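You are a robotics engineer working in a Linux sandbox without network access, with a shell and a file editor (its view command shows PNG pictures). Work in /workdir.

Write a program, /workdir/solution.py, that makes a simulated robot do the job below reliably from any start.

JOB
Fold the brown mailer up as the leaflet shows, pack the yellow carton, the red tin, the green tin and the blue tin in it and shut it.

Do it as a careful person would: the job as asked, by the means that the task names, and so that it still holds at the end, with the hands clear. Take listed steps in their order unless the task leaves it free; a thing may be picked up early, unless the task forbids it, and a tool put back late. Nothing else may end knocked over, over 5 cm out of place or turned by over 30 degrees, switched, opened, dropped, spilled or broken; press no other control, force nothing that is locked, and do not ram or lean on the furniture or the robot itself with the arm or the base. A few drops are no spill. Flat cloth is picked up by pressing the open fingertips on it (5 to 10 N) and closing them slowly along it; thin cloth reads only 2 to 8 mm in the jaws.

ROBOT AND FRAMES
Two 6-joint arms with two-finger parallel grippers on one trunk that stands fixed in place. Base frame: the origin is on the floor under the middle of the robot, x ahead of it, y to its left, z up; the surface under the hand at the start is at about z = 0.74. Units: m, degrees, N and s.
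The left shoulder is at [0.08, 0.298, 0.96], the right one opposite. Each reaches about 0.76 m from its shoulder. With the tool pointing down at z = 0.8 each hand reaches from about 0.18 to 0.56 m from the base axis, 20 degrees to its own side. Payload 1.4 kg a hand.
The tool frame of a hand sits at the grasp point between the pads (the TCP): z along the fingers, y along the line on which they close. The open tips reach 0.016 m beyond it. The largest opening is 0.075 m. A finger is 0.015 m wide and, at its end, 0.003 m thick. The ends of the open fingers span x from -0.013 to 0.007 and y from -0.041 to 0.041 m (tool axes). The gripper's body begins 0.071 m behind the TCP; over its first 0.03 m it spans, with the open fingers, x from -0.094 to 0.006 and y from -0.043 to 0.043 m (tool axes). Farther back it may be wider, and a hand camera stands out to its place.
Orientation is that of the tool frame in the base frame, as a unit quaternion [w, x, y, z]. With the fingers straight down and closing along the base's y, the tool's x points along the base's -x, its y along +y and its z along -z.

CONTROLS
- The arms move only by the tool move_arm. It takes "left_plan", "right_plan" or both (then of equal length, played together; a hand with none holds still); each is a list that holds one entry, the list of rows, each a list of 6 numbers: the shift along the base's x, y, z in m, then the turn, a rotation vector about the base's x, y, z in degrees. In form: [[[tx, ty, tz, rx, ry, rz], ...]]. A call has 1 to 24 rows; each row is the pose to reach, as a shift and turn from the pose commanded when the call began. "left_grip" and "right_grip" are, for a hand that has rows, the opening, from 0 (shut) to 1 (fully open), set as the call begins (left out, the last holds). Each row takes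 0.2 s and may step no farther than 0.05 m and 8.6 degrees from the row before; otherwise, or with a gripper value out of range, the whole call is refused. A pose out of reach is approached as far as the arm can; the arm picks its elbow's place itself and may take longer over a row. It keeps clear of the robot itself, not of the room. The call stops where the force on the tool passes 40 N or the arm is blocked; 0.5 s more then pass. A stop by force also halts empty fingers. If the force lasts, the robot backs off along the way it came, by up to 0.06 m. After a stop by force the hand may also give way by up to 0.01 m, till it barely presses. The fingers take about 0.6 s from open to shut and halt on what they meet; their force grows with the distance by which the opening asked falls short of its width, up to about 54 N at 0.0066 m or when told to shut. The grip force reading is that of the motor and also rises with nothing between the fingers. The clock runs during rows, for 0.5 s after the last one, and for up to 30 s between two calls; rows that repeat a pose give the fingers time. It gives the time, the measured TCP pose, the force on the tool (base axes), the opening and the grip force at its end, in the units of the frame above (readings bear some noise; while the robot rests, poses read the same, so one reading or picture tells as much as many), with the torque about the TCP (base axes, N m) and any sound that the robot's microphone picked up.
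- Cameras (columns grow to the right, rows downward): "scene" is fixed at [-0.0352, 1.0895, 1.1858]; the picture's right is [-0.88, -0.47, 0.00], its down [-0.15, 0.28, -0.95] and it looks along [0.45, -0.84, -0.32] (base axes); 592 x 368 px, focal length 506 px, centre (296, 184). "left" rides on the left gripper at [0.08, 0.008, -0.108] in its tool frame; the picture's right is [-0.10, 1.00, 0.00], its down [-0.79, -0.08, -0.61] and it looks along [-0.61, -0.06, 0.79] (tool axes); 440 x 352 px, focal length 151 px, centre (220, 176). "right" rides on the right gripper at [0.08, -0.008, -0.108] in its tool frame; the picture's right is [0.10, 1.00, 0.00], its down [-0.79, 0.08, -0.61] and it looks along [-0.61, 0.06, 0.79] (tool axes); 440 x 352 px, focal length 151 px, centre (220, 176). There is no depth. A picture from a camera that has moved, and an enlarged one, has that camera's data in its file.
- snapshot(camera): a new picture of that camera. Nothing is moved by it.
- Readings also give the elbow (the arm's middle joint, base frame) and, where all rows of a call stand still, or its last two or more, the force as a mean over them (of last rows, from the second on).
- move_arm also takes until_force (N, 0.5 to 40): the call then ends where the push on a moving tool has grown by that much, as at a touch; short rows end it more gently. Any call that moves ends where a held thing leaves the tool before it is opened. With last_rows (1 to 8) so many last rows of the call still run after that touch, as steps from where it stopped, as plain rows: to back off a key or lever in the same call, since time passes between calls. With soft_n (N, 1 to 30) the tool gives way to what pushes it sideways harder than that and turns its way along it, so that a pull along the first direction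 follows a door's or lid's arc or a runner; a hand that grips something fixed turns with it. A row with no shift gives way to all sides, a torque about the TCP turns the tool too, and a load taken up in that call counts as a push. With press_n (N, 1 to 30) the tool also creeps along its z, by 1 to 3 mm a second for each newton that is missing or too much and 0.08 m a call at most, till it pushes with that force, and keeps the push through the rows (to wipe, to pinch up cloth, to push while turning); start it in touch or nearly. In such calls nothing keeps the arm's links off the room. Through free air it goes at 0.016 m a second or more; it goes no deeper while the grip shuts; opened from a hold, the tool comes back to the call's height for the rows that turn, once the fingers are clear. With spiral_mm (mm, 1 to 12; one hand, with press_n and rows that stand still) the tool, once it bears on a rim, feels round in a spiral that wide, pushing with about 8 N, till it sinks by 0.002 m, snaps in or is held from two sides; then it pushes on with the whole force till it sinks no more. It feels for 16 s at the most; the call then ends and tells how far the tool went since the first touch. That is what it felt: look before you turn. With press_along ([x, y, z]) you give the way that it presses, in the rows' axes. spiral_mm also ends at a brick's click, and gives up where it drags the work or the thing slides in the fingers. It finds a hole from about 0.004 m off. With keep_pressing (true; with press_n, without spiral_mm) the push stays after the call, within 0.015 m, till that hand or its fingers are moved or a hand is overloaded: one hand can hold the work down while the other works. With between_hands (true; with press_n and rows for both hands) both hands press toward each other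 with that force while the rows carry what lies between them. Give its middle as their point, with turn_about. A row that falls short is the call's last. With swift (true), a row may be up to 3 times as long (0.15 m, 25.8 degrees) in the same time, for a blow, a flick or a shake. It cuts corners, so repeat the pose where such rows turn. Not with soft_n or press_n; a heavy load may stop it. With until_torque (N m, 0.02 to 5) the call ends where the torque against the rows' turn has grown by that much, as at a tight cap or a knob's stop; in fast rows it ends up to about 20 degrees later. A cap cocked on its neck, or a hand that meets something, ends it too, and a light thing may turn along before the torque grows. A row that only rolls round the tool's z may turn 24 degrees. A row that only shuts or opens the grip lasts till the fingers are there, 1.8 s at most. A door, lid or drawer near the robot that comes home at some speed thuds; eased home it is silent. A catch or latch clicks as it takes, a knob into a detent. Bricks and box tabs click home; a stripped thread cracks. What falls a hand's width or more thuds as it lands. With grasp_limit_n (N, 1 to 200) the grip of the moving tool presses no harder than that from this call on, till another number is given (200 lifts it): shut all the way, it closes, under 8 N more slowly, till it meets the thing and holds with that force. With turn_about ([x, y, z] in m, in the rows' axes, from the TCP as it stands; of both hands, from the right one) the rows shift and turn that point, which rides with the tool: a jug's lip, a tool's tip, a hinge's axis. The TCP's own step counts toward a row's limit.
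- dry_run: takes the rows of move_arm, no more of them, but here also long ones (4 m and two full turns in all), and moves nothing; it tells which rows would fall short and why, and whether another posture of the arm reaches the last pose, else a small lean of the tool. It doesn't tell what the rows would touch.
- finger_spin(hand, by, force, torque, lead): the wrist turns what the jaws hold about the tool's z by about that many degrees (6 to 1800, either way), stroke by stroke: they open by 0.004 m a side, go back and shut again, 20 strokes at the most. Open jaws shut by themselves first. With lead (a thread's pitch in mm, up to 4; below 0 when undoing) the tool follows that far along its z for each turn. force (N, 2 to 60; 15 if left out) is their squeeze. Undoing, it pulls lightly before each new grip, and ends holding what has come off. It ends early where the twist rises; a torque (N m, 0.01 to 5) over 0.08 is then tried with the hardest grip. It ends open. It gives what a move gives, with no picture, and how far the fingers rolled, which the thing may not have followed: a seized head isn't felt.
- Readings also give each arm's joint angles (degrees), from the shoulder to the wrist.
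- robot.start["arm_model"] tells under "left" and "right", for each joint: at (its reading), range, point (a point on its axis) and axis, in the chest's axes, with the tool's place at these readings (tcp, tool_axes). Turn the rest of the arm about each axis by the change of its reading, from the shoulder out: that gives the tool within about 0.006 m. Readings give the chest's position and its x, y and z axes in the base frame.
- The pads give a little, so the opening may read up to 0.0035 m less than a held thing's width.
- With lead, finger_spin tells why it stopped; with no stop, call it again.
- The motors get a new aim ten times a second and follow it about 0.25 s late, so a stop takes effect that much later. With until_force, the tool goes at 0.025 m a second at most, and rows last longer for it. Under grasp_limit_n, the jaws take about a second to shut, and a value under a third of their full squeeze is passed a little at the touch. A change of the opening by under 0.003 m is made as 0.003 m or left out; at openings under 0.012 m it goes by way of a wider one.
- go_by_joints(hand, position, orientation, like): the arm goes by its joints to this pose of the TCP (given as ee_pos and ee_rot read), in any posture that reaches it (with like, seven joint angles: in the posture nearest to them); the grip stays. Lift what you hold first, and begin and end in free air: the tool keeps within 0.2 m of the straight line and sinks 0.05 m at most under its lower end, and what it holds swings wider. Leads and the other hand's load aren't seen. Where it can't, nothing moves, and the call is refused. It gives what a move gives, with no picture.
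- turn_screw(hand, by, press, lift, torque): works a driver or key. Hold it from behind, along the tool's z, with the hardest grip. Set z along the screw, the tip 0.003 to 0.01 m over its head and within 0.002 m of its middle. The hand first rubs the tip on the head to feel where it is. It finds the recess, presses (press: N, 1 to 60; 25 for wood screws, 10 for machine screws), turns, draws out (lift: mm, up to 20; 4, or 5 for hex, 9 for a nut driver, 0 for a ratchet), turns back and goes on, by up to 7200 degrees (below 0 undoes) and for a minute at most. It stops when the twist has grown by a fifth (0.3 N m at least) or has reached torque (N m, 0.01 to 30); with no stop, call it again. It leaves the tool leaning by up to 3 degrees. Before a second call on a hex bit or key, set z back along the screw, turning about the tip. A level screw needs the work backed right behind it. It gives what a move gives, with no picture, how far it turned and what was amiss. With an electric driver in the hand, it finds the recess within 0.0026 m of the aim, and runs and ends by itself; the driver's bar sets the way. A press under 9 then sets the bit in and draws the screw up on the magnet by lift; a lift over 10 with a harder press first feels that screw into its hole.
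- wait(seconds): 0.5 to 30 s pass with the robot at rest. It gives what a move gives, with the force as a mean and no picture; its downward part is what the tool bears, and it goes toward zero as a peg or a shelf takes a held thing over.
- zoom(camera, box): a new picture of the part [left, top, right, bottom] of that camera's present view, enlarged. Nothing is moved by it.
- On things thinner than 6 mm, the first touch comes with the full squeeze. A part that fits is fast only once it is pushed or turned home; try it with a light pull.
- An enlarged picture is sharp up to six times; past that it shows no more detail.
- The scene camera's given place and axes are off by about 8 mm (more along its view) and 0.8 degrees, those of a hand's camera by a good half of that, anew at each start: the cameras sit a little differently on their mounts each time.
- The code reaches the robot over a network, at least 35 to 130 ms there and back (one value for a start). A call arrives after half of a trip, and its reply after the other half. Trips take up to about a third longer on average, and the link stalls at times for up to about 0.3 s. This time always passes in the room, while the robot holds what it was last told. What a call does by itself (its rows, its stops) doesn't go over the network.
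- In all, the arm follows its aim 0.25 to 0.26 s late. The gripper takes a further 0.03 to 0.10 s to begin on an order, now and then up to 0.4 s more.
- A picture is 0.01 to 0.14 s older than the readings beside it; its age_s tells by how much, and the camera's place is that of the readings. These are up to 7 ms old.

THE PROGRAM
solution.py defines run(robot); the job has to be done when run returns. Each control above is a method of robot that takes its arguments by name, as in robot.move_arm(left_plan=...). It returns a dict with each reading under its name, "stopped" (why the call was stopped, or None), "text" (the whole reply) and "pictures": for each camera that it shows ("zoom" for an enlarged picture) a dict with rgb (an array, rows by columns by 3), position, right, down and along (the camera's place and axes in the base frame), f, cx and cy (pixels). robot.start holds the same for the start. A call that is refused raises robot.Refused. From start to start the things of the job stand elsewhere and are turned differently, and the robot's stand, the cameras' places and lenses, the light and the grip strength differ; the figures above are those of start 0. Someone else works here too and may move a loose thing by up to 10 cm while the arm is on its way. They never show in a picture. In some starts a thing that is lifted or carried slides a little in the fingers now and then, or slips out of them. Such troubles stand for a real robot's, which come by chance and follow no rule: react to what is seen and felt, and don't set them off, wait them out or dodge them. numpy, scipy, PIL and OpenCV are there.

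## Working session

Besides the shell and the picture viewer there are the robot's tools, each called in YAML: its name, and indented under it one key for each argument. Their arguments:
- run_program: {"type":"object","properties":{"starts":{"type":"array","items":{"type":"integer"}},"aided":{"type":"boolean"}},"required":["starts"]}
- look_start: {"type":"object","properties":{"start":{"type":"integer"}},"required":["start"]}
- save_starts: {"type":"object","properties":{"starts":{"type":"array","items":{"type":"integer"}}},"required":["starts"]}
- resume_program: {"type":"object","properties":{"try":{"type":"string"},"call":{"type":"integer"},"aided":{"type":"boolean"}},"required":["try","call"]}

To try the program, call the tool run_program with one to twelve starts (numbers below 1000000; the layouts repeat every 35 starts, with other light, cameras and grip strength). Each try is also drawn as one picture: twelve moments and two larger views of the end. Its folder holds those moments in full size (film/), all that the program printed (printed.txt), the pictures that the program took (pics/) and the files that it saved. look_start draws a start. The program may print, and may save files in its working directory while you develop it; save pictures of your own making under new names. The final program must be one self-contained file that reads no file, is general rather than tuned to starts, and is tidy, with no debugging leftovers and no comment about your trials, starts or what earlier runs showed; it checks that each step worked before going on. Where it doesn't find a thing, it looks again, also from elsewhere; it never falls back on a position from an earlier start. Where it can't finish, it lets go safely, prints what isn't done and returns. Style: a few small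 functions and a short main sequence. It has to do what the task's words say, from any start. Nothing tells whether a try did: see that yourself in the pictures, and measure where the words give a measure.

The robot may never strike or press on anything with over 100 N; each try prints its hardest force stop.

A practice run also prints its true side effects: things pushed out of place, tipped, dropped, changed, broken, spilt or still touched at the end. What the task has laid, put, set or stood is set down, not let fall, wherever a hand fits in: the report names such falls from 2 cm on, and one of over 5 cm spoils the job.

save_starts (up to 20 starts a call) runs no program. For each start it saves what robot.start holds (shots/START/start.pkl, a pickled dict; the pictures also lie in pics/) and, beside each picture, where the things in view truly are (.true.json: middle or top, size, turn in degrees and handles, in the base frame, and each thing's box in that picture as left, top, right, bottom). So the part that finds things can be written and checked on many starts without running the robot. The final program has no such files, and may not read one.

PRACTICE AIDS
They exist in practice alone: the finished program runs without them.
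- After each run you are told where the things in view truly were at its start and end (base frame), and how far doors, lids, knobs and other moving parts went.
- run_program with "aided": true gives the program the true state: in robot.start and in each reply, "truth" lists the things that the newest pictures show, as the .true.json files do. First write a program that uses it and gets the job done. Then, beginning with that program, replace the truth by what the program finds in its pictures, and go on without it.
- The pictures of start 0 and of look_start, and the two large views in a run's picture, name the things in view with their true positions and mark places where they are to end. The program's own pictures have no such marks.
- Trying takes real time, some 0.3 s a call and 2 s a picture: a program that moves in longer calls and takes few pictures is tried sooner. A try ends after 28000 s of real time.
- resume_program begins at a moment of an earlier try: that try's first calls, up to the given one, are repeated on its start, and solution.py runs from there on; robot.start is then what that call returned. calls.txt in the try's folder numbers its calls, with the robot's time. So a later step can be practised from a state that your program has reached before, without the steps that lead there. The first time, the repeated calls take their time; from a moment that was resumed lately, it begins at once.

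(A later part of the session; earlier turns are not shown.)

run_program:
  starts: [14,7,8]
  aided: true

```text
start 14: the program ran to its end; ended at 126 s after 64 calls; force stops 0; side effects: none; picture: runs/073_start14/film.png
truly, at the start (base frame, m): brown mailer middle [0.372, 0.043, 0.741], turned -92.0 degrees; yellow carton middle [0.529, -0.175, 0.751], turned -54.0 degrees; brown mailer inside top [0.376, 0.043, 0.743], turned -92.0 degrees; red tin middle [0.313, 0.359, 0.75], turned 120.0 degrees; green tin middle [0.526, 0.245, 0.75], turned -123.0 degrees; blue tin middle [0.27, -0.25, 0.75], turned -76.0 degrees; brown mailer right front ear middle [0.272, -0.082, 0.741], turned to -0.0 degrees (shut 90.0, open 0.0); brown mailer right outer wall middle [0.367, -0.093, 0.741], turned to 0.0 degrees (shut 90.0, open 0.0); brown mailer front wall middle [0.276, 0.047, 0.741], turned to 0.0 degrees (shut 90.0, open 0.0); brown mailer right wall top middle [0.365, -0.129, 0.741], turned to 0.0 degrees (shut 90.0, open 0.0); brown mailer right inner wall middle [0.364, -0.164, 0.741], turned to 0.0 degrees (shut 90.0, open 0.0); brown mailer left front ear middle [0.282, 0.175, 0.741], turned to -0.0 degrees (shut 90.0, open 0.0); brown mailer left outer wall middle [0.378, 0.179, 0.741], turned to 0.0 degrees (shut 90.0, open 0.0); brown mailer left wall top middle [0.379, 0.215, 0.741], turned to 0.0 degrees (shut 90.0, open 0.0); brown mailer right back ear middle [0.462, -0.089, 0.741], turned to 0.0 degrees (shut 90.0, open 0.0); brown mailer left inner wall middle [0.381, 0.25, 0.741], turned to 0.0 degrees (shut 90.0, open 0.0)
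truly, at the end (base frame, m): brown mailer middle [0.372, 0.043, 0.741], turned -92.0 degrees; yellow carton middle [0.529, -0.175, 0.751], turned -54.0 degrees; brown mailer inside top [0.376, 0.043, 0.743], turned -92.0 degrees; red tin middle [0.313, 0.359, 0.75], turned 120.0 degrees; green tin middle [0.526, 0.245, 0.75], turned -123.0 degrees; blue tin middle [0.27, -0.25, 0.75], turned -76.0 degrees; brown mailer left inner wall middle [0.381, 0.25, 0.741], turned to 0.0 degrees (shut 90.0, open 0.0); brown mailer left front ear middle [0.282, 0.175, 0.741], turned to -0.0 degrees (shut 90.0, open 0.0); brown mailer left wall top middle [0.379, 0.215, 0.741], turned to 0.0 degrees (shut 90.0, open 0.0); brown mailer left outer wall middle [0.378, 0.179, 0.741], turned to 0.0 degrees (shut 90.0, open 0.0); brown mailer right inner wall middle [0.364, -0.164, 0.741], turned to 0.0 degrees (shut 90.0, open 0.0); brown mailer left back ear middle [0.473, 0.168, 0.741], turned to 0.0 degrees (shut 90.0, open 0.0); brown mailer front wall middle [0.276, 0.047, 0.741], turned to 0.0 degrees (shut 90.0, open 0.0); brown mailer right wall top middle [0.365, -0.129, 0.741], turned to 0.0 degrees (shut 90.0, open 0.0); brown mailer right front ear middle [0.272, -0.082, 0.741], turned to -0.0 degrees (shut 90.0, open 0.0); brown mailer right outer wall middle [0.367, -0.093, 0.741], turned to 0.0 degrees (shut 90.0, open 0.0)
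truly, parts that move: brown mailer right front ear turns from 90 (shut) to 0 (open) degrees: -0 at the start, -0 to -0 on the way, -0 at the end; brown mailer right outer wall turns from 90 (shut) to 0 (open) degrees: 0 at the start, 0 to 0 on the way, 0 at the end; brown mailer front wall turns from 90 (shut) to 0 (open) degrees: 0 at the start, 0 to 0 on the way, 0 at the end; brown mailer right wall top turns from 90 (shut) to 0 (open) degrees: 0 at the start, 0 to 0 on the way, 0 at the end; brown mailer right inner wall turns from 90 (shut) to 0 (open) degrees: 0 at the start, 0 to 0 on the way, 0 at the end; brown mailer left front ear turns from 90 (shut) to 0 (open) degrees: -0 at the start, -0 to -0 on the way, -0 at the end; brown mailer left outer wall turns from 90 (shut) to 0 (open) degrees: 0 at the start, 0 to 0 on the way, 0 at the end; brown mailer left wall top turns from 90 (shut) to 0 (open) degrees: 0 at the start, 0 to 0 on the way, 0 at the end
   learnt True 52 [368.2  43.5  -2.5] 
     [ 0.3 -0.3  0.5 -0.1 -0.1 -2.  -1.2  0.2 -1.4  0.5 -0.2 -0.1 -3.5 -0.5  3.9 -0.  -0.1  0.1] [-4.5 -1.2  4.6] 
     [-0.5  0.6  0.2  1.5 -0.8  1.3  1.2 -0.2 -2.4 -0.6 -0.9 -0.1 -5.4 -2.1  4.3 -0.  -0.1  0. ] [-6.5 -2.4  5.2]
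== 53 calibrated leaflet [592.4 252.6   2. ] table [165. 805.]  (real 64, waited 50)
   REACH 56 left hand out of reach, approached as far as the arm can: row 7 (row 7: joint 4 at its end (1 is at the shoulder); short by 0.013 m and 4.0 degrees) travel<locate<find_things
   REACH 57 left hand out of reach, approached as far as the arm can: row 1 (row 1: joint 4 at its end (1 is at the shoulder); short by 0.007 m and 2.0 degrees) travel<locate<find_things
   REACH 58 left hand out of reach, approached as far as the arm can: row 1 (row 1: joint 4 at its end (1 is at the shoulder); short by 0.007 m and 2.0 degrees) travel<locate<find_things
Stopped, as the left hand finds no free way. Not done: finding the things, folding the mailer, packing it, shutting it.
   !!! withdraw left Failed('the left hand finds no free way')
   REACH 60 left hand out of reach, approached as far as the arm can: row 2 (row 2: joint 4 at its end (1 is at the shoulder); short by 0.012 m and 0.0 degrees) let_go<withdraw<let_be
   !!! withdraw right Failed('the left hand finds no free way')
   REACH 63 right hand out of reach, approached as far as the arm can: row 5 (row 5: joint 4 at its end (1 is at the shoulder); short by 0.003 m and 0.0 degrees) let_go<withdraw<let_be
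== end 64 real 71 waited 57 cpu 14

start 7: the program ran to its end; ended at 1695 s after 965 calls; force stops 0; side effects: none; picture: runs/073_start7/film.png
truly, at the start (base frame, m): brown mailer middle [0.283, -0.076, 0.741], turned -122.0 degrees; yellow carton middle [0.206, -0.376, 0.751], turned 113.0 degrees; brown mailer inside top [0.287, -0.078, 0.743], turned -122.0 degrees; red tin middle [0.274, 0.206, 0.75], turned -175.0 degrees; green tin middle [0.417, 0.22, 0.75], turned -131.0 degrees; blue tin middle [0.289, -0.523, 0.75], turned 92.0 degrees; brown mailer left front ear middle [0.27, 0.084, 0.741], turned to -0.0 degrees (shut 90.0, open 0.0); brown mailer left outer wall middle [0.355, 0.04, 0.741], turned to 0.0 degrees (shut 90.0, open 0.0); brown mailer front wall middle [0.202, -0.025, 0.741], turned to 0.0 degrees (shut 90.0, open 0.0); brown mailer left wall top middle [0.374, 0.07, 0.741], turned to 0.0 degrees (shut 90.0, open 0.0); brown mailer right back ear middle [0.296, -0.235, 0.741], turned to 0.0 degrees (shut 90.0, open 0.0); brown mailer left inner wall middle [0.393, 0.1, 0.741], turned to 0.0 degrees (shut 90.0, open 0.0); brown mailer left back ear middle [0.432, -0.017, 0.741], turned to 0.0 degrees (shut 90.0, open 0.0); brown mailer right lid wing middle [0.385, -0.276, 0.741], turned to 0.0 degrees (shut 90.0, open 0.0); brown mailer back wall middle [0.365, -0.127, 0.741], turned to -0.0 degrees (shut 90.0, open 0.0); brown mailer right outer wall middle [0.212, -0.191, 0.741], turned to 0.0 degrees (shut 90.0, open 0.0)
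truly, at the end (base frame, m): brown mailer middle [0.382, -0.19, 0.741], turned -85.0 degrees; yellow carton middle [0.365, -0.603, 0.751], turned -136.0 degrees; brown mailer inside top [0.386, -0.19, 0.743], turned -85.0 degrees; red tin middle [0.274, 0.206, 0.75], turned -175.0 degrees; green tin middle [0.417, 0.22, 0.75], turned -131.0 degrees; blue tin middle [0.289, -0.523, 0.75], turned 92.0 degrees; brown mailer right front ear middle [0.349, -0.296, 0.778], turned to 83.8 degrees (shut 90.0, open 0.0); brown mailer right lid wing middle [0.467, -0.299, 0.87], turned to -1.8 degrees (shut 90.0, open 0.0); brown mailer right inner wall middle [0.4, -0.395, 0.752], turned to 18.3 degrees (shut 90.0, open 0.0); brown mailer right wall top middle [0.397, -0.361, 0.742], turned to 0.0 degrees (shut 90.0, open 0.0); brown mailer right outer wall middle [0.394, -0.325, 0.742], turned to 0.1 degrees (shut 90.0, open 0.0); brown mailer right back ear middle [0.429, -0.288, 0.775], turned to 85.6 degrees (shut 90.0, open 0.0); brown mailer front wall middle [0.311, -0.196, 0.773], turned to 78.5 degrees (shut 90.0, open 0.0); brown mailer lid middle [0.456, -0.183, 0.869], turned to 0.1 degrees (shut 90.0, open 0.0); brown mailer back wall middle [0.448, -0.184, 0.774], turned to 85.1 degrees (shut 90.0, open 0.0); leaflet middle [0.62, 0.265, 0.873], turned -95.0 degrees
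truly, parts that move: brown mailer left front ear turns from 90 (shut) to 0 (open) degrees: -0 at the start, -47.4 to 32.7 on the way, 8.9 at the end; brown mailer left outer wall turns from 90 (shut) to 0 (open) degrees: 0 at the start, -0.2 to 3.7 on the way, 0.1 at the end; brown mailer front wall turns from 90 (shut) to 0 (open) degrees: 0 at the start, 0 to 151.7 on the way, 78.5 at the end; brown mailer left wall top turns from 90 (shut) to 0 (open) degrees: 0 at the start, -1.3 to 14.1 on the way, -0.7 at the end; brown mailer right back ear turns from 90 (shut) to 0 (open) degrees: 0 at the start, -26.5 to 144.6 on the way, 85.6 at the end; brown mailer left inner wall turns from 90 (shut) to 0 (open) degrees: 0 at the start, -0.1 to 60.9 on the way, 35.2 at the end; brown mailer left back ear turns from 90 (shut) to 0 (open) degrees: 0 at the start, -26.5 to 144.3 on the way, 84.9 at the end; brown mailer right lid wing turns from 90 (shut) to 0 (open) degrees: 0 at the start, -23.4 to 56.3 on the way, -1.8 at the end
6)
== 739 set the back wall upright left -0/4  (real 1015, waited 869)
   [743] approach [ 377.2 -188.5    5.9] err [3.2 3.5 0.9] n494 s0.005 LFE=85(8) RBE=101(86)
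   [769] do [ 380.6 -189.4    6. ] err [3.6 1.6 1. ] n580 s0.005 back=87(87) RBE=101(86)
== 769 set the front wall upright right 12/-0  (real 1060, waited 909)
   [773] approach [ 380.7 -189.8    5.9] err [3.7 1.2 0.9] n457 s0.002 LFE=85(8) RBE=100(86)
   [795] do [ 380.9 -188.7    6. ] err [3.9 2.3 1. ] n594 s0.004 front=90(90) RBE=100(86)
== 795 raise the left side left 7/4  (real 1094, waited 939)
   [799] approach [ 380.7 -187.7    6. ] err [3.7 3.3 1. ] n488 s0.002 LFE=85(8) RBE=100(86)
   [831] do [ 380.5 -190.2    5.7] err [3.5 0.8 0.7] n573 s0.006 front=87(79) LO=-2 LT=11 LI=20 RBE=100(86)
   !!! NOT DONE raise the left side
== 831 raise the left side left 8/5  (real 1130, waited 972)
   [835] approach [ 380.3 -189.7    5.8] err [3.3 1.3 0.8] n516 s0.003 LFE=84(9) LBE=81(85) RBE=100(86)
   [864] do [ 380.9 -189.8    5.8] err [3.9 1.2 0.8] n539 s0.007 LO=-1 LT=8 LI=26 RBE=99(86)
   !!! NOT DONE raise the left side
== 864 raise the left side left 8/5  (real 1160, waited 999)
   [868] approach [ 381.  -191.7    6. ] err [ 4.  -0.7  1. ] n496 s0.006 LBE=81(85) RFE=88(84) RBE=99(86)
   [896] do [ 384.5 -188.7    6.1] err [3.5 1.3 1.1] n547 s0.007 LO=-1 LT=14 LI=21 RFE=88(84) RBE=99(86)
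   !!! NOT DONE raise the left side
== 896 raise the left side left 8/6  (real 1188, waited 1026)
   [900] approach [ 384.6 -189.6    6.1] err [3.6 0.4 1.1] n503 s0.003 LFE=84(9) LBE=81(85) RBE=98(86)
   [928] do [ 384.8 -188.4    6.2] err [3.8 1.6 1.2] n542 s0.006 LO=-1 LT=15 LI=20 RBE=98(86)
   !!! NOT DONE raise the left side
== 928 raise the left side left 8/6  (real 1222, waited 1058)
   [932] approach [ 384.9 -189.4    6.2] err [3.9 0.6 1.2] n498 s0.003 LFE=84(9) LBE=80(85) RBE=96(86)
   [960] do [ 385.1 -188.3    6.2] err [3.1 1.7 1.2] n540 s0.006 LO=-1 LT=12 LI=24 RBE=95(86)
   !!! NOT DONE raise the left side
Stopped, as the hands did not manage to raise the left side. Not done: folding the mailer, packing it, shutting it.
   !!! withdraw left Failed('the hands did not manage to raise the left side')
   !!! withdraw right Failed('the hands did not manage to raise the left side')
   REACH 964 right hand out of reach, approached as far as the arm can: row 4 (row 4: joint 4 at its end (1 is at the shoulder); short by 0.005 m and 0.0 degrees) let_go<withdraw<let_be
== end 965 real 1265 waited 1100 cpu 168

start 8: the program ran to its end; ended at 163 s after 84 calls; force stops 0; side effects: none; picture: runs/073_start8/film.png
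truly, at the start (base frame, m): brown mailer middle [0.336, 0.009, 0.741], turned -105.0 degrees; yellow carton middle [0.21, -0.316, 0.751], turned -15.0 degrees; brown mailer inside top [0.339, 0.008, 0.743], turned -105.0 degrees; red tin middle [0.228, 0.318, 0.75], turned -8.0 degrees; green tin middle [0.395, 0.379, 0.75], turned 19.0 degrees; blue tin middle [0.453, -0.342, 0.75], turned 34.0 degrees; brown mailer right outer wall middle [0.299, -0.122, 0.741], turned to 0.0 degrees (shut 90.0, open 0.0); brown mailer right wall top middle [0.29, -0.156, 0.741], turned to 0.0 degrees (shut 90.0, open 0.0); brown mailer right back ear middle [0.393, -0.14, 0.741], turned to 0.0 degrees (shut 90.0, open 0.0); brown mailer left front ear middle [0.278, 0.159, 0.741], turned to -0.0 degrees (shut 90.0, open 0.0); brown mailer left outer wall middle [0.372, 0.14, 0.741], turned to 0.0 degrees (shut 90.0, open 0.0); brown mailer right inner wall middle [0.28, -0.19, 0.741], turned to 0.0 degrees (shut 90.0, open 0.0); brown mailer left wall top middle [0.381, 0.175, 0.741], turned to 0.0 degrees (shut 90.0, open 0.0); brown mailer right front ear middle [0.21, -0.089, 0.741], turned to -0.0 degrees (shut 90.0, open 0.0); brown mailer front wall middle [0.243, 0.035, 0.741], turned to 0.0 degrees (shut 90.0, open 0.0); brown mailer left inner wall middle [0.391, 0.209, 0.741], turned to 0.0 degrees (shut 90.0, open 0.0)
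truly, at the end (base frame, m): brown mailer middle [0.336, 0.009, 0.741], turned -105.0 degrees; yellow carton middle [0.21, -0.316, 0.751], turned -15.0 degrees; brown mailer inside top [0.339, 0.008, 0.743], turned -105.0 degrees; red tin middle [0.228, 0.318, 0.75], turned -8.0 degrees; green tin middle [0.395, 0.379, 0.75], turned 19.0 degrees; blue tin middle [0.453, -0.342, 0.75], turned 34.0 degrees; brown mailer left front ear middle [0.278, 0.159, 0.741], turned to -0.0 degrees (shut 90.0, open 0.0); brown mailer left inner wall middle [0.391, 0.209, 0.741], turned to 0.0 degrees (shut 90.0, open 0.0); brown mailer left wall top middle [0.381, 0.175, 0.741], turned to 0.0 degrees (shut 90.0, open 0.0); brown mailer right inner wall middle [0.28, -0.19, 0.741], turned to 0.0 degrees (shut 90.0, open 0.0); brown mailer left outer wall middle [0.372, 0.14, 0.741], turned to 0.0 degrees (shut 90.0, open 0.0); brown mailer right wall top middle [0.29, -0.156, 0.741], turned to 0.0 degrees (shut 90.0, open 0.0); brown mailer right outer wall middle [0.299, -0.122, 0.741], turned to 0.0 degrees (shut 90.0, open 0.0); brown mailer right back ear middle [0.393, -0.14, 0.741], turned to 0.0 degrees (shut 90.0, open 0.0); leaflet middle [0.59, 0.419, 0.873], turned -94.0 degrees; brown mailer front wall middle [0.243, 0.035, 0.741], turned to 0.0 degrees (shut 90.0, open 0.0)
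truly, parts that move: brown mailer right outer wall turns from 90 (shut) to 0 (open) degrees: 0 at the start, 0 to 0 on the way, 0 at the end; brown mailer right wall top turns from 90 (shut) to 0 (open) degrees: 0 at the start, 0 to 0 on the way, 0 at the end; brown mailer right back ear turns from 90 (shut) to 0 (open) degrees: 0 at the start, 0 to 0 on the way, 0 at the end; brown mailer left front ear turns from 90 (shut) to 0 (open) degrees: -0 at the start, -0 to -0 on the way, -0 at the end; brown mailer left outer wall turns from 90 (shut) to 0 (open) degrees: 0 at the start, 0 to 0 on the way, 0 at the end; brown mailer right inner wall turns from 90 (shut) to 0 (open) degrees: 0 at the start, 0 to 0 on the way, 0 at the end; brown mailer left wall top turns from 90 (shut) to 0 (open) degrees: 0 at the start, 0 to 0 on the way, 0 at the end; brown mailer right front ear turns from 90 (shut) to 0 (open) degrees: -0 at the start, -0 to -0 on the way, -0 at the end
   learnt False 24 [342.2  12.  -14.9] 
     [-0.1  0.  -0.3 -0.6  1.2  1.6  0.  -0.1 -2.6  0.5 -0.3  0.  -3.1 -0.8  0.4 -0.7  0.  -0. ] [0. 0. 0.] 
     [0. 0. 0. 0. 0. 0. 0. 0. 0. 0. 0. 0. 0. 0. 0. 0. 0. 0.] [0. 0. 0.]
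   learnt True 72 [327.3   4.2 -16.9] 
     [ 1.6 -0.1  0.1 -0.9  1.5  1.7 -3.9  1.1 -2.   0.3 -0.4 -0.4 -3.2 -1.   0.3 -0.4  0.2 -0. ] [-4.2 -1.1  1.2] 
     [-1.1 -0.3  0.3  5.   0.2  2.   3.9 -1.1 -2.1 -0.5  0.  -0.3 -2.8  4.   3.4 -0.3  0.2  0. ] [-3.1  3.8  1.9]
== 73 calibrated leaflet [475.2 193.   -4. ] table [120. 755.]  (real 89, waited 70)
   [75] located yellow carton [ 190.8 -321.4  -17.8] err [-19.2  -5.4] z 0.751 tilt 0 red tin [227.2 319.   -3.9] err [-0.8  1. ] z 0.750 tilt 0 green tin [395.2 375.3  -1. ] err [ 0.2 -3.7] z 0.750 tilt 0 blue tin [ 432.3 -356.     6.2] err [-20.7 -14. ] z 0.750 tilt 0
   [78] find_things [327.    3.6 -16.7] err [-9.  -5.4 -1.7] n661 s0.002 
Stopped, as there is no room to pry up the right wing. Not done: folding the mailer, packing it, shutting it.
   !!! withdraw left Failed('there is no room to pry up the right wing')
   REACH 80 left hand out of reach, approached as far as the arm can: row 5 (row 5: joint 4 at its end (1 is at the shoulder); short by 0.012 m and 0.0 degrees) let_go<withdraw<let_be
   !!! withdraw right Failed('there is no room to pry up the right wing')
== end 84 real 96 waited 76 cpu 20
```

```bash
cd /workdir && cat runs/073_start7/printed.txt | cut -c1-220
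```

```text
   learnt True 47 [284.2 -73.4 -30.7] 
     [-1.1 -0.1  0.3  2.5 -0.3  2.7  3.1  0.6 -5.1  0.4 -0.7  0.3  3.   4.2 -1.1 -0.5 -0.1 -0.1] [2.7 4.8 0.2] 
     [ 1.   0.6  0.3 -2.8  0.1 -2.1 -3.1 -0.6  0.3 -0.4 -0.8  0.3  0.5 -1.8  1.7 -0.  -0.1 -0.1] [-0.5 -1.3  3.5]
== 48 calibrated leaflet [500.2  53.   -4. ] table [185. 775.]  (real 58, waited 45)
   [50] located yellow carton [ 215.2 -376.9  115.8] err [ 9.2 -0.9] z 0.751 tilt 0 red tin [267.  213.2  -6.4] err [-7.   7.2] z 0.750 tilt 0 green tin [408.7 229.1   1.8] err [-8.3  9.1] z 0.750 tilt 0 blue tin [ 300.6
   [53] find_things [284.4 -73.2 -30.8] err [1.4 2.8 1.2] n645 s0.003 
== 53 bring [ 390. -180.  -50.]  (real 63, waited 47)
== 53 move yellow carton [ 215.2 -376.9  115.8] -> [ 380. -600.    0.]  (real 63, waited 47)
   plan right 2 12 [-0.2  0.1 -1. ] [-0.1 -0.1 -1. ]
   [57] located yellow carton [ 213.8 -431.8  111.9] err [ 6.8 -0.8] z 0.751 tilt 0
   plan right 1 12 [-0.2  0.1 -1. ] [-0.1 -0.1 -1. ]
   [60] located yellow carton [ 214.4 -430.5  112.7] err [7.4 0.5] z 0.751 tilt 0
   [77] located yellow carton [ 381.2 -602.    45.5] err [16.2  1. ] z 0.751 tilt 0
   [81] bring [284.4 -73.1 -30.8] err [1.4 2.9 1.2] n643 s0.003 
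   [89] approach [284.  -73.3 -30.8] err [1.  2.7 1.2] n440 s0.001 
   [116] bring [ 284.7 -166.8  -48.7] err [2.7 2.2 1.3] n546 s0.004 
   [123] approach [ 284.3 -167.1  -48.7] err [2.3 1.9 1.3] n473 s0.001 
   [148] bring [ 372.8 -185.6  -51.3] err [2.8 4.4 0.7] n648 s0.004 
   [155] approach [ 372.6 -185.9  -51.2] err [2.6 4.1 0.8] n514 s0.001 
   [180] bring [ 385.8 -186.5  -51.5] err [2.8 4.5 1.5] n662 s0.004 
== 180 pry up the right wing right 2  (real 198, waited 175)
   [184] approach [ 385.5 -186.2  -51.5] err [2.5 4.8 1.5] n521 s0.002 
   [205] do [ 384.6 -187.   -51.6] err [2.6 5.  1.4] n688 s0.004 RW=14(14)
== 205 pry up the front right 11  (real 226, waited 202)
   [209] approach [ 384.3 -186.9  -51.6] err [2.3 5.1 1.4] n440 s0.004 
   [228] do [ 384.  -187.2  -51.9] err [3.  3.8 1.1] n680 s0.003 front=3(4)
   !!! NOT DONE pry up the front
== 228 pry up the front right 11  (real 250, waited 225)
   [232] approach [ 383.2 -186.5  -51.8] err [2.2 4.5 1.2] n427 s0.003 
   [251] do [ 383.3 -186.4  -52.1] err [3.3 3.6 0.9] n675 s0.003 front=5(6)
   !!! NOT DONE pry up the front
== 251 pry up the front right 11  (real 275, waited 250)
   [255] approach [ 382.9 -186.   -52.1] err [2.9 4.  0.9] n414 s0.004 
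   [274] do [ 383.3 -186.2  -52.3] err [3.3 3.8 0.7] n658 s0.003 front=6(7)
   !!! NOT DONE pry up the front
== 274 pry up the front right 11  (real 301, waited 275)
   [278] approach [ 382.8 -185.7  -52.3] err [2.8 4.3 0.7] n415 s0.004 
   [297] do [ 385.4 -188.8  -52.1] err [3.4 4.2 0.9] n650 s0.003 front=6(8)
   !!! NOT DONE pry up the front
== 297 pry up the front right 11  (real 328, waited 301)
   [301] approach [ 385.  -188.3  -52.1] err [3.  4.7 0.9] n407 s0.004 
   [322] do [ 385.1 -188.8  -52.2] err [3.1 3.2 0.8] n595 s0.003 front=19(23)
== 322 fold up the front wall left 9/9  (real 356, waited 327)
   [327] approach [ 384.4 -187.5  -52.1] err [2.4 4.5 0.9] n476 s0.001 
   [360] do [ 385.3 -188.7  -52.4] err [4.3 2.3 1.6] n749 s0.003 front=88(90) LFE=-25 RFE=-26(-25)
== 360 lift the lid right 9/6  (real 412, waited 382)
   [364] approach [ 385.2 -188.3  -52.4] err [4.2 2.7 1.6] n782 s0.003 
   [391] do [ 389.4 -188.6  -50.2] err [3.4 3.4 0.8] n566 s0.002 back=48(49) lid=3(1) RW=26(28)
== 391 fold up the back wall right 11/4  (real 465, waited 434)
   [395] approach [ 389.7 -188.2  -50.2] err [3.7 3.8 0.8] n519 s0.001 
   [424] do [ 384.5 -178.7  -53.3] err [4.5 2.3 1.7] n574 s0.003 back=88(86) LBE=-12 RBE=-11(-12) RW=20(24)
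== 424 straighten the right wing right 12/7  (real 518, waited 485)
   [428] approach [ 384.3 -178.9  -53.4] err [4.3 2.1 1.6] n678 s0.001 RW=20(24)
   [456] do [ 384.8 -178.   -52.8] err [3.8 3.  1.2] n489 s0.002 RW=-3(-2)
   rehearsal [ 375. -190.    1.] fails at turn in the left back ear
   rehearsal [ 360. -190.    1.] fails at turn in the left back ear
   rehearsal [ 360. -190.    8.] fails at raise the right side
== 456 bring [ 360. -190.    8.]  (real 588, waited 527)
   [463] approach [ 384.5 -177.7  -53. ] err [3.5 3.3 1. ] n524 s0.002 
   [486] bring [ 358.6 -186.7    1. ] err [3.6 2.3 1. ] n500 s0.006 
   [493] approach [ 358.5 -185.5    1.1] err [3.5 3.5 1.1] n453 s0.003 
   [519] bring [ 359.9 -186.9    5.9] err [2.9 3.1 0.9] n567 s0.006 
== 519 pry up the left inner right 2  (real 663, waited 598)
   [524] approach [ 359.8 -185.6    5.9] err [2.8 4.4 0.9] n300 s0.019 
   [546] do [ 359.9 -186.7    5.7] err [2.9 3.3 0.7] n496 s0.006 LI=13
== 546 pry up the right inner right 6  (real 691, waited 625)
   [550] approach [ 359.8 -186.4    5.7] err [2.8 3.6 0.7] n407 s0.004 
   [569] do [ 359.9 -187.9    5.6] err [3.9 3.1 0.6] n482 s0.005 RI=16(18)
== 569 turn in the left front ear left 8/6  (real 715, waited 646)
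   [573] approach [ 359.4 -186.5    5.7] err [3.4 4.5 0.7] n481 s0.002 
   [601] do [ 372.  -194.2    0.9] err [4.  2.8 0.9] n583 s0.006 front=77(90) LFE=84 RFE=-15(-20)
   rehearsal [390. -70.   1.] fails at turn in the left back ear
   rehearsal [ 390. -110.    1.] fails at turn in the left back ear
   rehearsal [390. -30.   1.] fails at turn in the left back ear
   rehearsal [ 390. -150.    1.] fails at turn in the left back ear
   rehearsal [390.  10.   1.] fails at turn in the left back ear
   rehearsal [375. -70.   1.] fails at turn in the left back ear
   rehearsal [ 390. -190.    1.] fails at turn in the left back ear
   rehearsal [390.  50.   1.] fails at turn in the left back ear
   rehearsal [405. -70.   1.] fails at turn in the left back ear
   rehearsal [ 375. -110.    1.] fails at turn in the left back ear
   rehearsal [375. -30.   1.] fails at turn in the left back ear
   rehearsal [390. -70.   8.] fails at turn in the left back ear
   rehearsal [ 405. -110.    1.] fails at turn in the left back ear
   rehearsal [405. -30.   1.] fails at turn in the left back ear
   rehearsal [ 375. -150.    1.] fails at turn in the left back ear
   rehearsal [375.  10.   1.] fails at turn in the left back ear
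   rehearsal [ 390. -110.    8.] fails at turn in the left back ear
   rehearsal [390. -30.   8.] fails at turn in the left back ear
   rehearsal [ 405. -150.    1.] fails at turn in the left back ear
   rehearsal [405.  10.   1.] fails at turn in the left back ear
   rehearsal [ 375. -190.    1.] fails at turn in the left back ear
   rehearsal [375.  50.   1.] fails at turn in the left back ear
   rehearsal [ 390. -150.    8.] fails at turn in the left back ear
   rehearsal [ 390. -150.   -7.] fails at turn in the left back ear
   rehearsal [390.  10.   8.] fails at turn in the left back ear
   rehearsal [390.  10.  -7.] fails at turn in the left back ear
   rehearsal [ 405. -190.    1.] fails at turn in the left back ear
   rehearsal [405.  50.   1.] fails at turn in the left back ear
   rehearsal [360. -70.   1.] fails at turn in the left back ear
   rehearsal [375. -70.   8.] fails at turn in the left back ear
   rehearsal [375. -70.  -7.] fails at turn in the left back ear
   rehearsal [ 390. -190.    8.] fails at turn in the left back ear
   rehearsal [ 390. -190.   -7.] fails at turn in the left back ear
   rehearsal [390.  50.   8.] fails at turn in the left back ear
   rehearsal [390.  50.  -7.] fails at turn in the left back ear
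   rehearsal [405. -70.   8.] fails at turn in the left back ear
   rehearsal [ 360. -110.    1.] fails at turn in the left back ear
   rehearsal [360. -30.   1.] fails at turn in the left back ear
   rehearsal [ 375. -110.    8.] fails at turn in the left back ear
   rehearsal [ 375. -110.   -7.] fails at turn in the left back ear
   rehearsal [375. -30.   8.] fails at turn in the left back ear
   rehearsal [375. -30.  -7.] fails at turn in the left back ear
   rehearsal [ 405. -110.    8.] fails at turn in the left back ear
   rehearsal [405. -30.   8.] fails at turn in the left back ear
   rehearsal [ 360. -150.    1.] fails at turn in the left back ear
   rehearsal [360.  10.   1.] fails at turn in the left back ear
   rehearsal [ 375. -150.    8.] fails at turn in the left back ear
   rehearsal [ 375. -150.   -7.] fails at turn in the left back ear
   rehearsal [375.  10.   8.] fails at turn in the left back ear
   rehearsal [375.  10.  -7.] fails at turn in the left back ear
   rehearsal [ 405. -150.    8.] fails at turn in the left back ear
   rehearsal [405.  10.   8.] fails at turn in the left back ear
   rehearsal [ 360. -190.    1.] fails at turn in the left back ear
   rehearsal [360.  50.   1.] fails at turn in the left back ear
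   rehearsal [ 375. -190.    8.] fails at raise the right side
== 601 bring [ 375. -190.    8.]  (real 828, waited 693)
   [609] approach [ 371.5 -191.8    1. ] err [3.5 5.2 1. ] n410 s0.026 LFE=84(11)
   [636] bring [ 376.5 -191.     5.9] err [3.5 3.  0.9] n620 s0.004 front=83(88)
== 636 turn in the left back ear left -8/2  (real 875, waited 736)
   [641] approach [ 375.7 -189.4    5.9] err [2.7 4.6 0.9] n441 s0.004 LFE=84(8)
   [670] do [ 376.6 -189.6    5.8] err [3.6 2.4 0.8] n652 s0.004 LBE=83
== 670 turn in the right front ear right 10/8  (real 923, waited 781)
   [675] approach [ 376.5 -190.1    5.9] err [3.5 1.9 0.9] n509 s0.002 LFE=84(8)
   [703] do [ 377.2 -189.9    5.8] err [4.2 3.1 0.8] n653 s0.003 RFE=83(84)
== 703 turn in the right back ear right 7/3  (real 966, waited 822)
   [708] approach [ 377.2 -189.7    5.8] err [4.2 3.3 0.8] n520 s0.003 LFE=84(8)
   [739] do [ 377.6 -189.3    5.8] err [3.6 2.7 0.8] n663 s0.004 RBE=101(86)
== 739 set the back wall upright left -0/4  (real 1015, waited 869)
   [743] approach [ 377.2 -188.5    5.9] err [3.2 3.5 0.9] n494 s0.005 LFE=85(8) RBE=101(86)
   [769] do [ 380.6 -189.4    6. ] err [3.6 1.6 1. ] n580 s0.005 back=87(87) RBE=101(86)
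== 769 set the front wall upright right 12/-0  (real 1060, waited 909)
   [773] approach [ 380.7 -189.8    5.9] err [3.7 1.2 0.9] n457 s0.002 LFE=85(8) RBE=100(86)
   [795] do [ 380.9 -188.7    6. ] err [3.9 2.3 1. ] n594 s0.004 front=90(90) RBE=100(86)
== 795 raise the left side left 7/4  (real 1094, waited 939)
   [799] approach [ 380.7 -187.7    6. ] err [3.7 3.3 1. ] n488 s0.002 LFE=85(8) RBE=100(86)
   [831] do [ 380.5 -190.2    5.7] err [3.5 0.8 0.7] n573 s0.006 front=87(79) LO=-2 LT=11 LI=20 RBE=100(86)
   !!! NOT DONE raise the left side
== 831 raise the left side left 8/5  (real 1130, waited 972)
   [835] approach [ 380.3 -189.7    5.8] err [3.3 1.3 0.8] n516 s0.003 LFE=84(9) LBE=81(85) RBE=100(86)
   [864] do [ 380.9 -189.8    5.8] err [3.9 1.2 0.8] n539 s0.007 LO=-1 LT=8 LI=26 RBE=99(86)
   !!! NOT DONE raise the left side
== 864 raise the left side left 8/5  (real 1160, waited 999)
   [868] approach [ 381.  -191.7    6. ] err [ 4.  -0.7  1. ] n496 s0.006 LBE=81(85) RFE=88(84) RBE=99(86)
   [896] do [ 384.5 -188.7    6.1] err [3.5 1.3 1.1] n547 s0.007 LO=-1 LT=14 LI=21 RFE=88(84) RBE=99(86)
   !!! NOT DONE raise the left side
== 896 raise the left side left 8/6  (real 1188, waited 1026)
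   [900] approach [ 384.6 -189.6    6.1] err [3.6 0.4 1.1] n503 s0.003 LFE=84(9) LBE=81(85) RBE=98(86)
   [928] do [ 384.8 -188.4    6.2] err [3.8 1.6 1.2] n542 s0.006 LO=-1 LT=15 LI=20 RBE=98(86)
   !!! NOT DONE raise the left side
== 928 raise the left side left 8/6  (real 1222, waited 1058)
   [932] approach [ 384.9 -189.4    6.2] err [3.9 0.6 1.2] n498 s0.003 LFE=84(9) LBE=80(85) RBE=96(86)
   [960] do [ 385.1 -188.3    6.2] err [3.1 1.7 1.2] n540 s0.006 LO=-1 LT=12 LI=24 RBE=95(86)
   !!! NOT DONE raise the left side
Stopped, as the hands did not manage to raise the left side. Not done: folding the mailer, packing it, shutting it.
   !!! withdraw left Failed('the hands did not manage to raise the left side')
   !!! withdraw right Failed('the hands did not manage to raise the left side')
   REACH 964 right hand out of reach, approached as far as the arm can: row 4 (row 4: joint 4 at its end (1 is at the shoulder); short by 0.005 m and 0.0 degrees) let_go<withdraw<let_be
== end 965 real 1265 waited 1100 cpu 168
```

View /workdir/runs/073_start7/film.png

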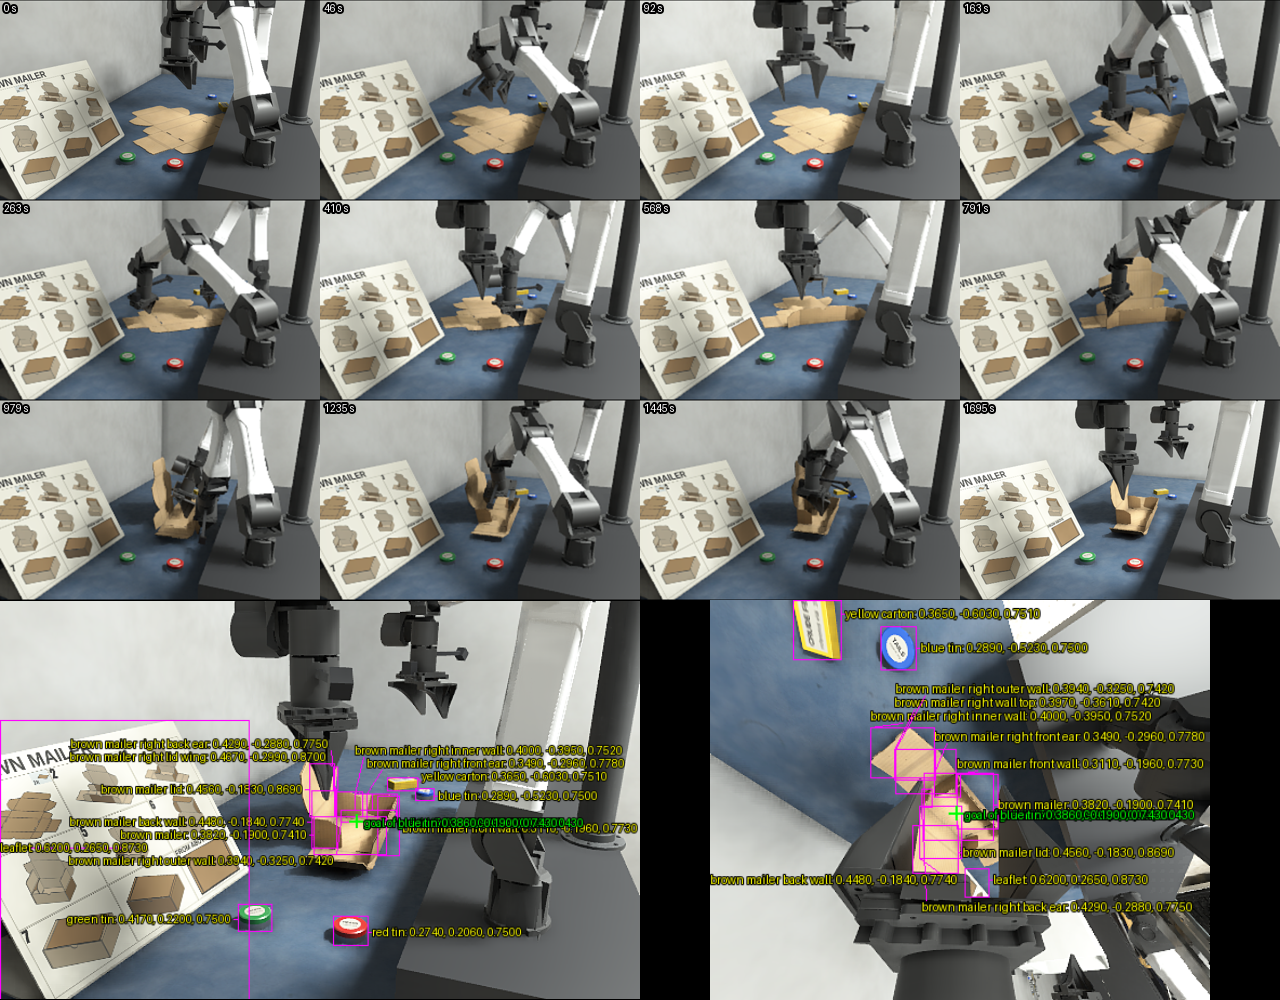

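```bash
cd /workdir && ls runs/073_start7 | head -20; ls -la --time-style=full-iso runs/073_start*/printed.txt; sed -n 1,8p runs/073_start8/printed.txt | cut -c1-200; awk '$1>=569 && $1<=601' runs/073_start7/trace.txt | cut -c1-200
```

```text
calls.txt
film
film.png
log.pkl
pics
printed.txt
solution.py
state_180.pkl
state_205.pkl
state_228.pkl
state_251.pkl
state_274.pkl
state_297.pkl
state_322.pkl
state_360.pkl
state_391.pkl
state_424.pkl
state_456.pkl
state_48.pkl
state_519.pkl
-rw-r--r-- 1 agent agent  1565 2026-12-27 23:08:05.205541618 +0000 runs/073_start14/printed.txt
-rw-r--r-- 1 agent agent 12186 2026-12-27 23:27:59.569740266 +0000 runs/073_start7/printed.txt
-rw-r--r-- 1 agent agent  1395 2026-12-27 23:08:30.201381664 +0000 runs/073_start8/printed.txt
   learnt False 24 [342.2  12.  -14.9] 
     [-0.1  0.  -0.3 -0.6  1.2  1.6  0.  -0.1 -2.6  0.5 -0.3  0.  -3.1 -0.8  0.4 -0.7  0.  -0. ] [0. 0. 0.] 
     [0. 0. 0. 0. 0. 0. 0. 0. 0. 0. 0. 0. 0. 0. 0. 0. 0. 0.] [0. 0. 0.]
   learnt True 72 [327.3   4.2 -16.9] 
     [ 1.6 -0.1  0.1 -0.9  1.5  1.7 -3.9  1.1 -2.   0.3 -0.4 -0.4 -3.2 -1.   0.3 -0.4  0.2 -0. ] [-4.2 -1.1  1.2] 
     [-1.1 -0.3  0.3  5.   0.2  2.   3.9 -1.1 -2.1 -0.5  0.  -0.3 -2.8  4.   3.4 -0.3  0.2  0. ] [-3.1  3.8  1.9]
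== 73 calibrated leaflet [475.2 193.   -4. ] table [120. 755.]  (real 89, waited 70)
   [75] located yellow carton [ 190.8 -321.4  -17.8] err [-19.2  -5.4] z 0.751 tilt 0 red tin [227.2 319.   -3.9] err [-0.8  1. ] z 0.750 tilt 0 green tin [395.2 375.3  -1. ] err [ 0.2 -3.7] z 0.750 t
570 r n18 tip[ -0.4 -32.1  36.7] miss[-0.2 -2.1  0.7] F[1.5 0.  0.9] gap 74.7 lead[0. 0. 0. 0. 0. 0.] travel<approach<take
574 r n4 tip[  0.2 -31.6  15. ] miss[ 0.4 -1.6  1. ] F[ 0.  -1.4  2.4] gap 74.7 lead[0. 0. 0. 0. 0. 0.] approach<take<do
575 r n2 tip[ -0.3 -29.3  14.3] miss[-0.4  0.6  0.2] F[-3.4 -1.7  2.2] gap 74.7 lead[ 0.3  0.2  0.1 -0.3  0.2  0.5] settle<approach<take
576 r n4 tip[ -3.  -28.8   5.4] miss[-2.8  0.9  0.4] F[-4.4 -0.8 10.6] gap 74.5 lead[ 0.3  0.2  0.1 -0.3  0.2  0.5] press_down<take<do
577 r n2 tip[ -3.2 -29.2   5.2] miss[-3.1  0.5 -0.7] F[-0.1  0.8 10.8] gap 74.5 lead[ 0.3  0.2  0.1 -0.3  0.2  0.5] press_down<take<do
578 r n2 tip[ -3.9 -29.2   4.5] miss[-3.8  0.5 -0.7] F[-1.8 -1.5 22.7] gap 74.5 lead[ 0.3  0.2  0.1 -0.3  0.2  0.5] press_down<take<do
579 r n2 tip[ -5.8 -29.5   3. ] miss[-5.6  0.1 -2.1] F[-1.1 -3.5 25.1] gap 74.5 lead[ 0.3  0.2  0.1 -0.3  0.2  0.5] press_down<take<do
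581 l n32 tip[-107.5  146.7   29.3] miss[ 1.  -1.3  1.9] F[0.4 0.1 2.3] gap 0.0 lead[0. 0. 0. 0. 0. 0.] travel<approach<sweep
582 l n4 tip[-108.1  135.4   11.5] miss[-1.   1.4 -0.4] F[-1.2  2.5  2.8] gap 0.0 lead[0. 0. 0. 0. 0. 0.] approach<sweep<do
583 l n2 tip[-106.2  133.6   12.3] miss[ 1.1 -0.1  0.3] F[-0.9  2.9  2.1] gap 0.0 lead[-0.1  0.2 -0.2 -0.2 -0.2  0.4] settle<approach<sweep
584 l n2 tip[-107.1  133.4   12.2] miss[ 0.2 -0.4  0.2] F[-1.3  3.4  3.1] gap 0.0 lead[-0.   0.1 -0.2 -0.  -0.1  0.5] settle<approach<sweep
585 l n4 tip[-100.4  130.4    7.9] miss[-1.  -0.5 -0.5] F[-0.6  0.5 -0.9] gap 0.0 lead[-0.   0.1 -0.2 -0.  -0.1  0.5] sweep<do<work
586 l n3 tip[-86.6 138.7  12.7] miss[-1.7 -1.4  0.2] F[-2.6 -0.6 -1.6] gap 0.0 lead[-0.   0.1 -0.2 -0.  -0.1  0.5] shove<sweep<do
587 l n4 tip[-59.3 141.   20. ] miss[0.2 0.2 0.8] F[-3.7  2.1  0.5] gap 0.0 lead[-0.1  0.  -0.4  0.8  0.  -0.7] shove<sweep<do
588 l n4 tip[-45.9 134.2  19.7] miss[-6.7  5.5 -4.8] F[-4.2  3.4  1.5] gap 0.0 lead[-0.1  0.2 -0.2 -0.   0.1 -0.4] shove<sweep<do
589 l n3 tip[-45.4 126.5  17.4] miss[-16.2  15.1  -9.3] F[-9.7  9.7  2. ] gap 0.0 lead[-0.1  0.1 -0.5 -1.6  0.7 -0.6] shove<sweep<do
590 l n3 tip[-47.8 108.4  16.1] miss[-18.   18.  -10.4] F[-12.1  18.4   9.1] gap 0.0 lead[ 0.   0.1 -0.2 -2.2  0.5 -0.2] shove<sweep<do
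591 l n3 tip[-52.3  95.4  11. ] miss[-13.3  22.5 -12.4] F[-8.6 18.7  5.9] gap 0.0 lead[ 0.1  0.1 -0.4 -2.2  0.6 -0.5] shove<sweep<do
592 l n1 tip[-52.5  95.4  10.9] miss[-13.3  22.4 -12.5] F[-8.5 15.   6.3] gap 0.0 lead[ 0.1  0.1 -0.3 -2.2 -0.1 -0.9] shove<sweep<do
594 l n14 tip[-60.  142.1  17.7] miss[-0.5  1.2 -1.5] F[ 2.4 -3.7 -4. ] gap 0.0 lead[0. 0. 0. 0. 0. 0.] sweep<do<work
595 l n6 tip[-59.4 185.1  58.6] miss[ 1.4  0.3 -1.1] F[ 2.7 -4.  -1.8] gap 0.0 lead[0. 0. 0. 0. 0. 0.] let_go<sweep<do
596 r n7 tip[-27.6 -40.4  78.4] miss[ 1.6 -0.7  0.9] F[ 0.9  1.4 -2.3] gap 74.7 lead[0. 0. 0. 0. 0. 0.] let_go<leave<do
597 r n16 tip[-106.6 -191.8  233.6] miss[ 1.7  1.3 -0.4] F[ 1.   0.6 -1. ] gap 74.7 lead[0. 0. 0. 0. 0. 0.] travel<park<stand_back
598 l n23 tip[-39.3 501.2 232. ] miss[ 0.3 -0.7 -2. ] F[ 0.9 -1.8 -2.4] gap 0.0 lead[0. 0. 0. 0. 0. 0.] travel<park<stand_back
```

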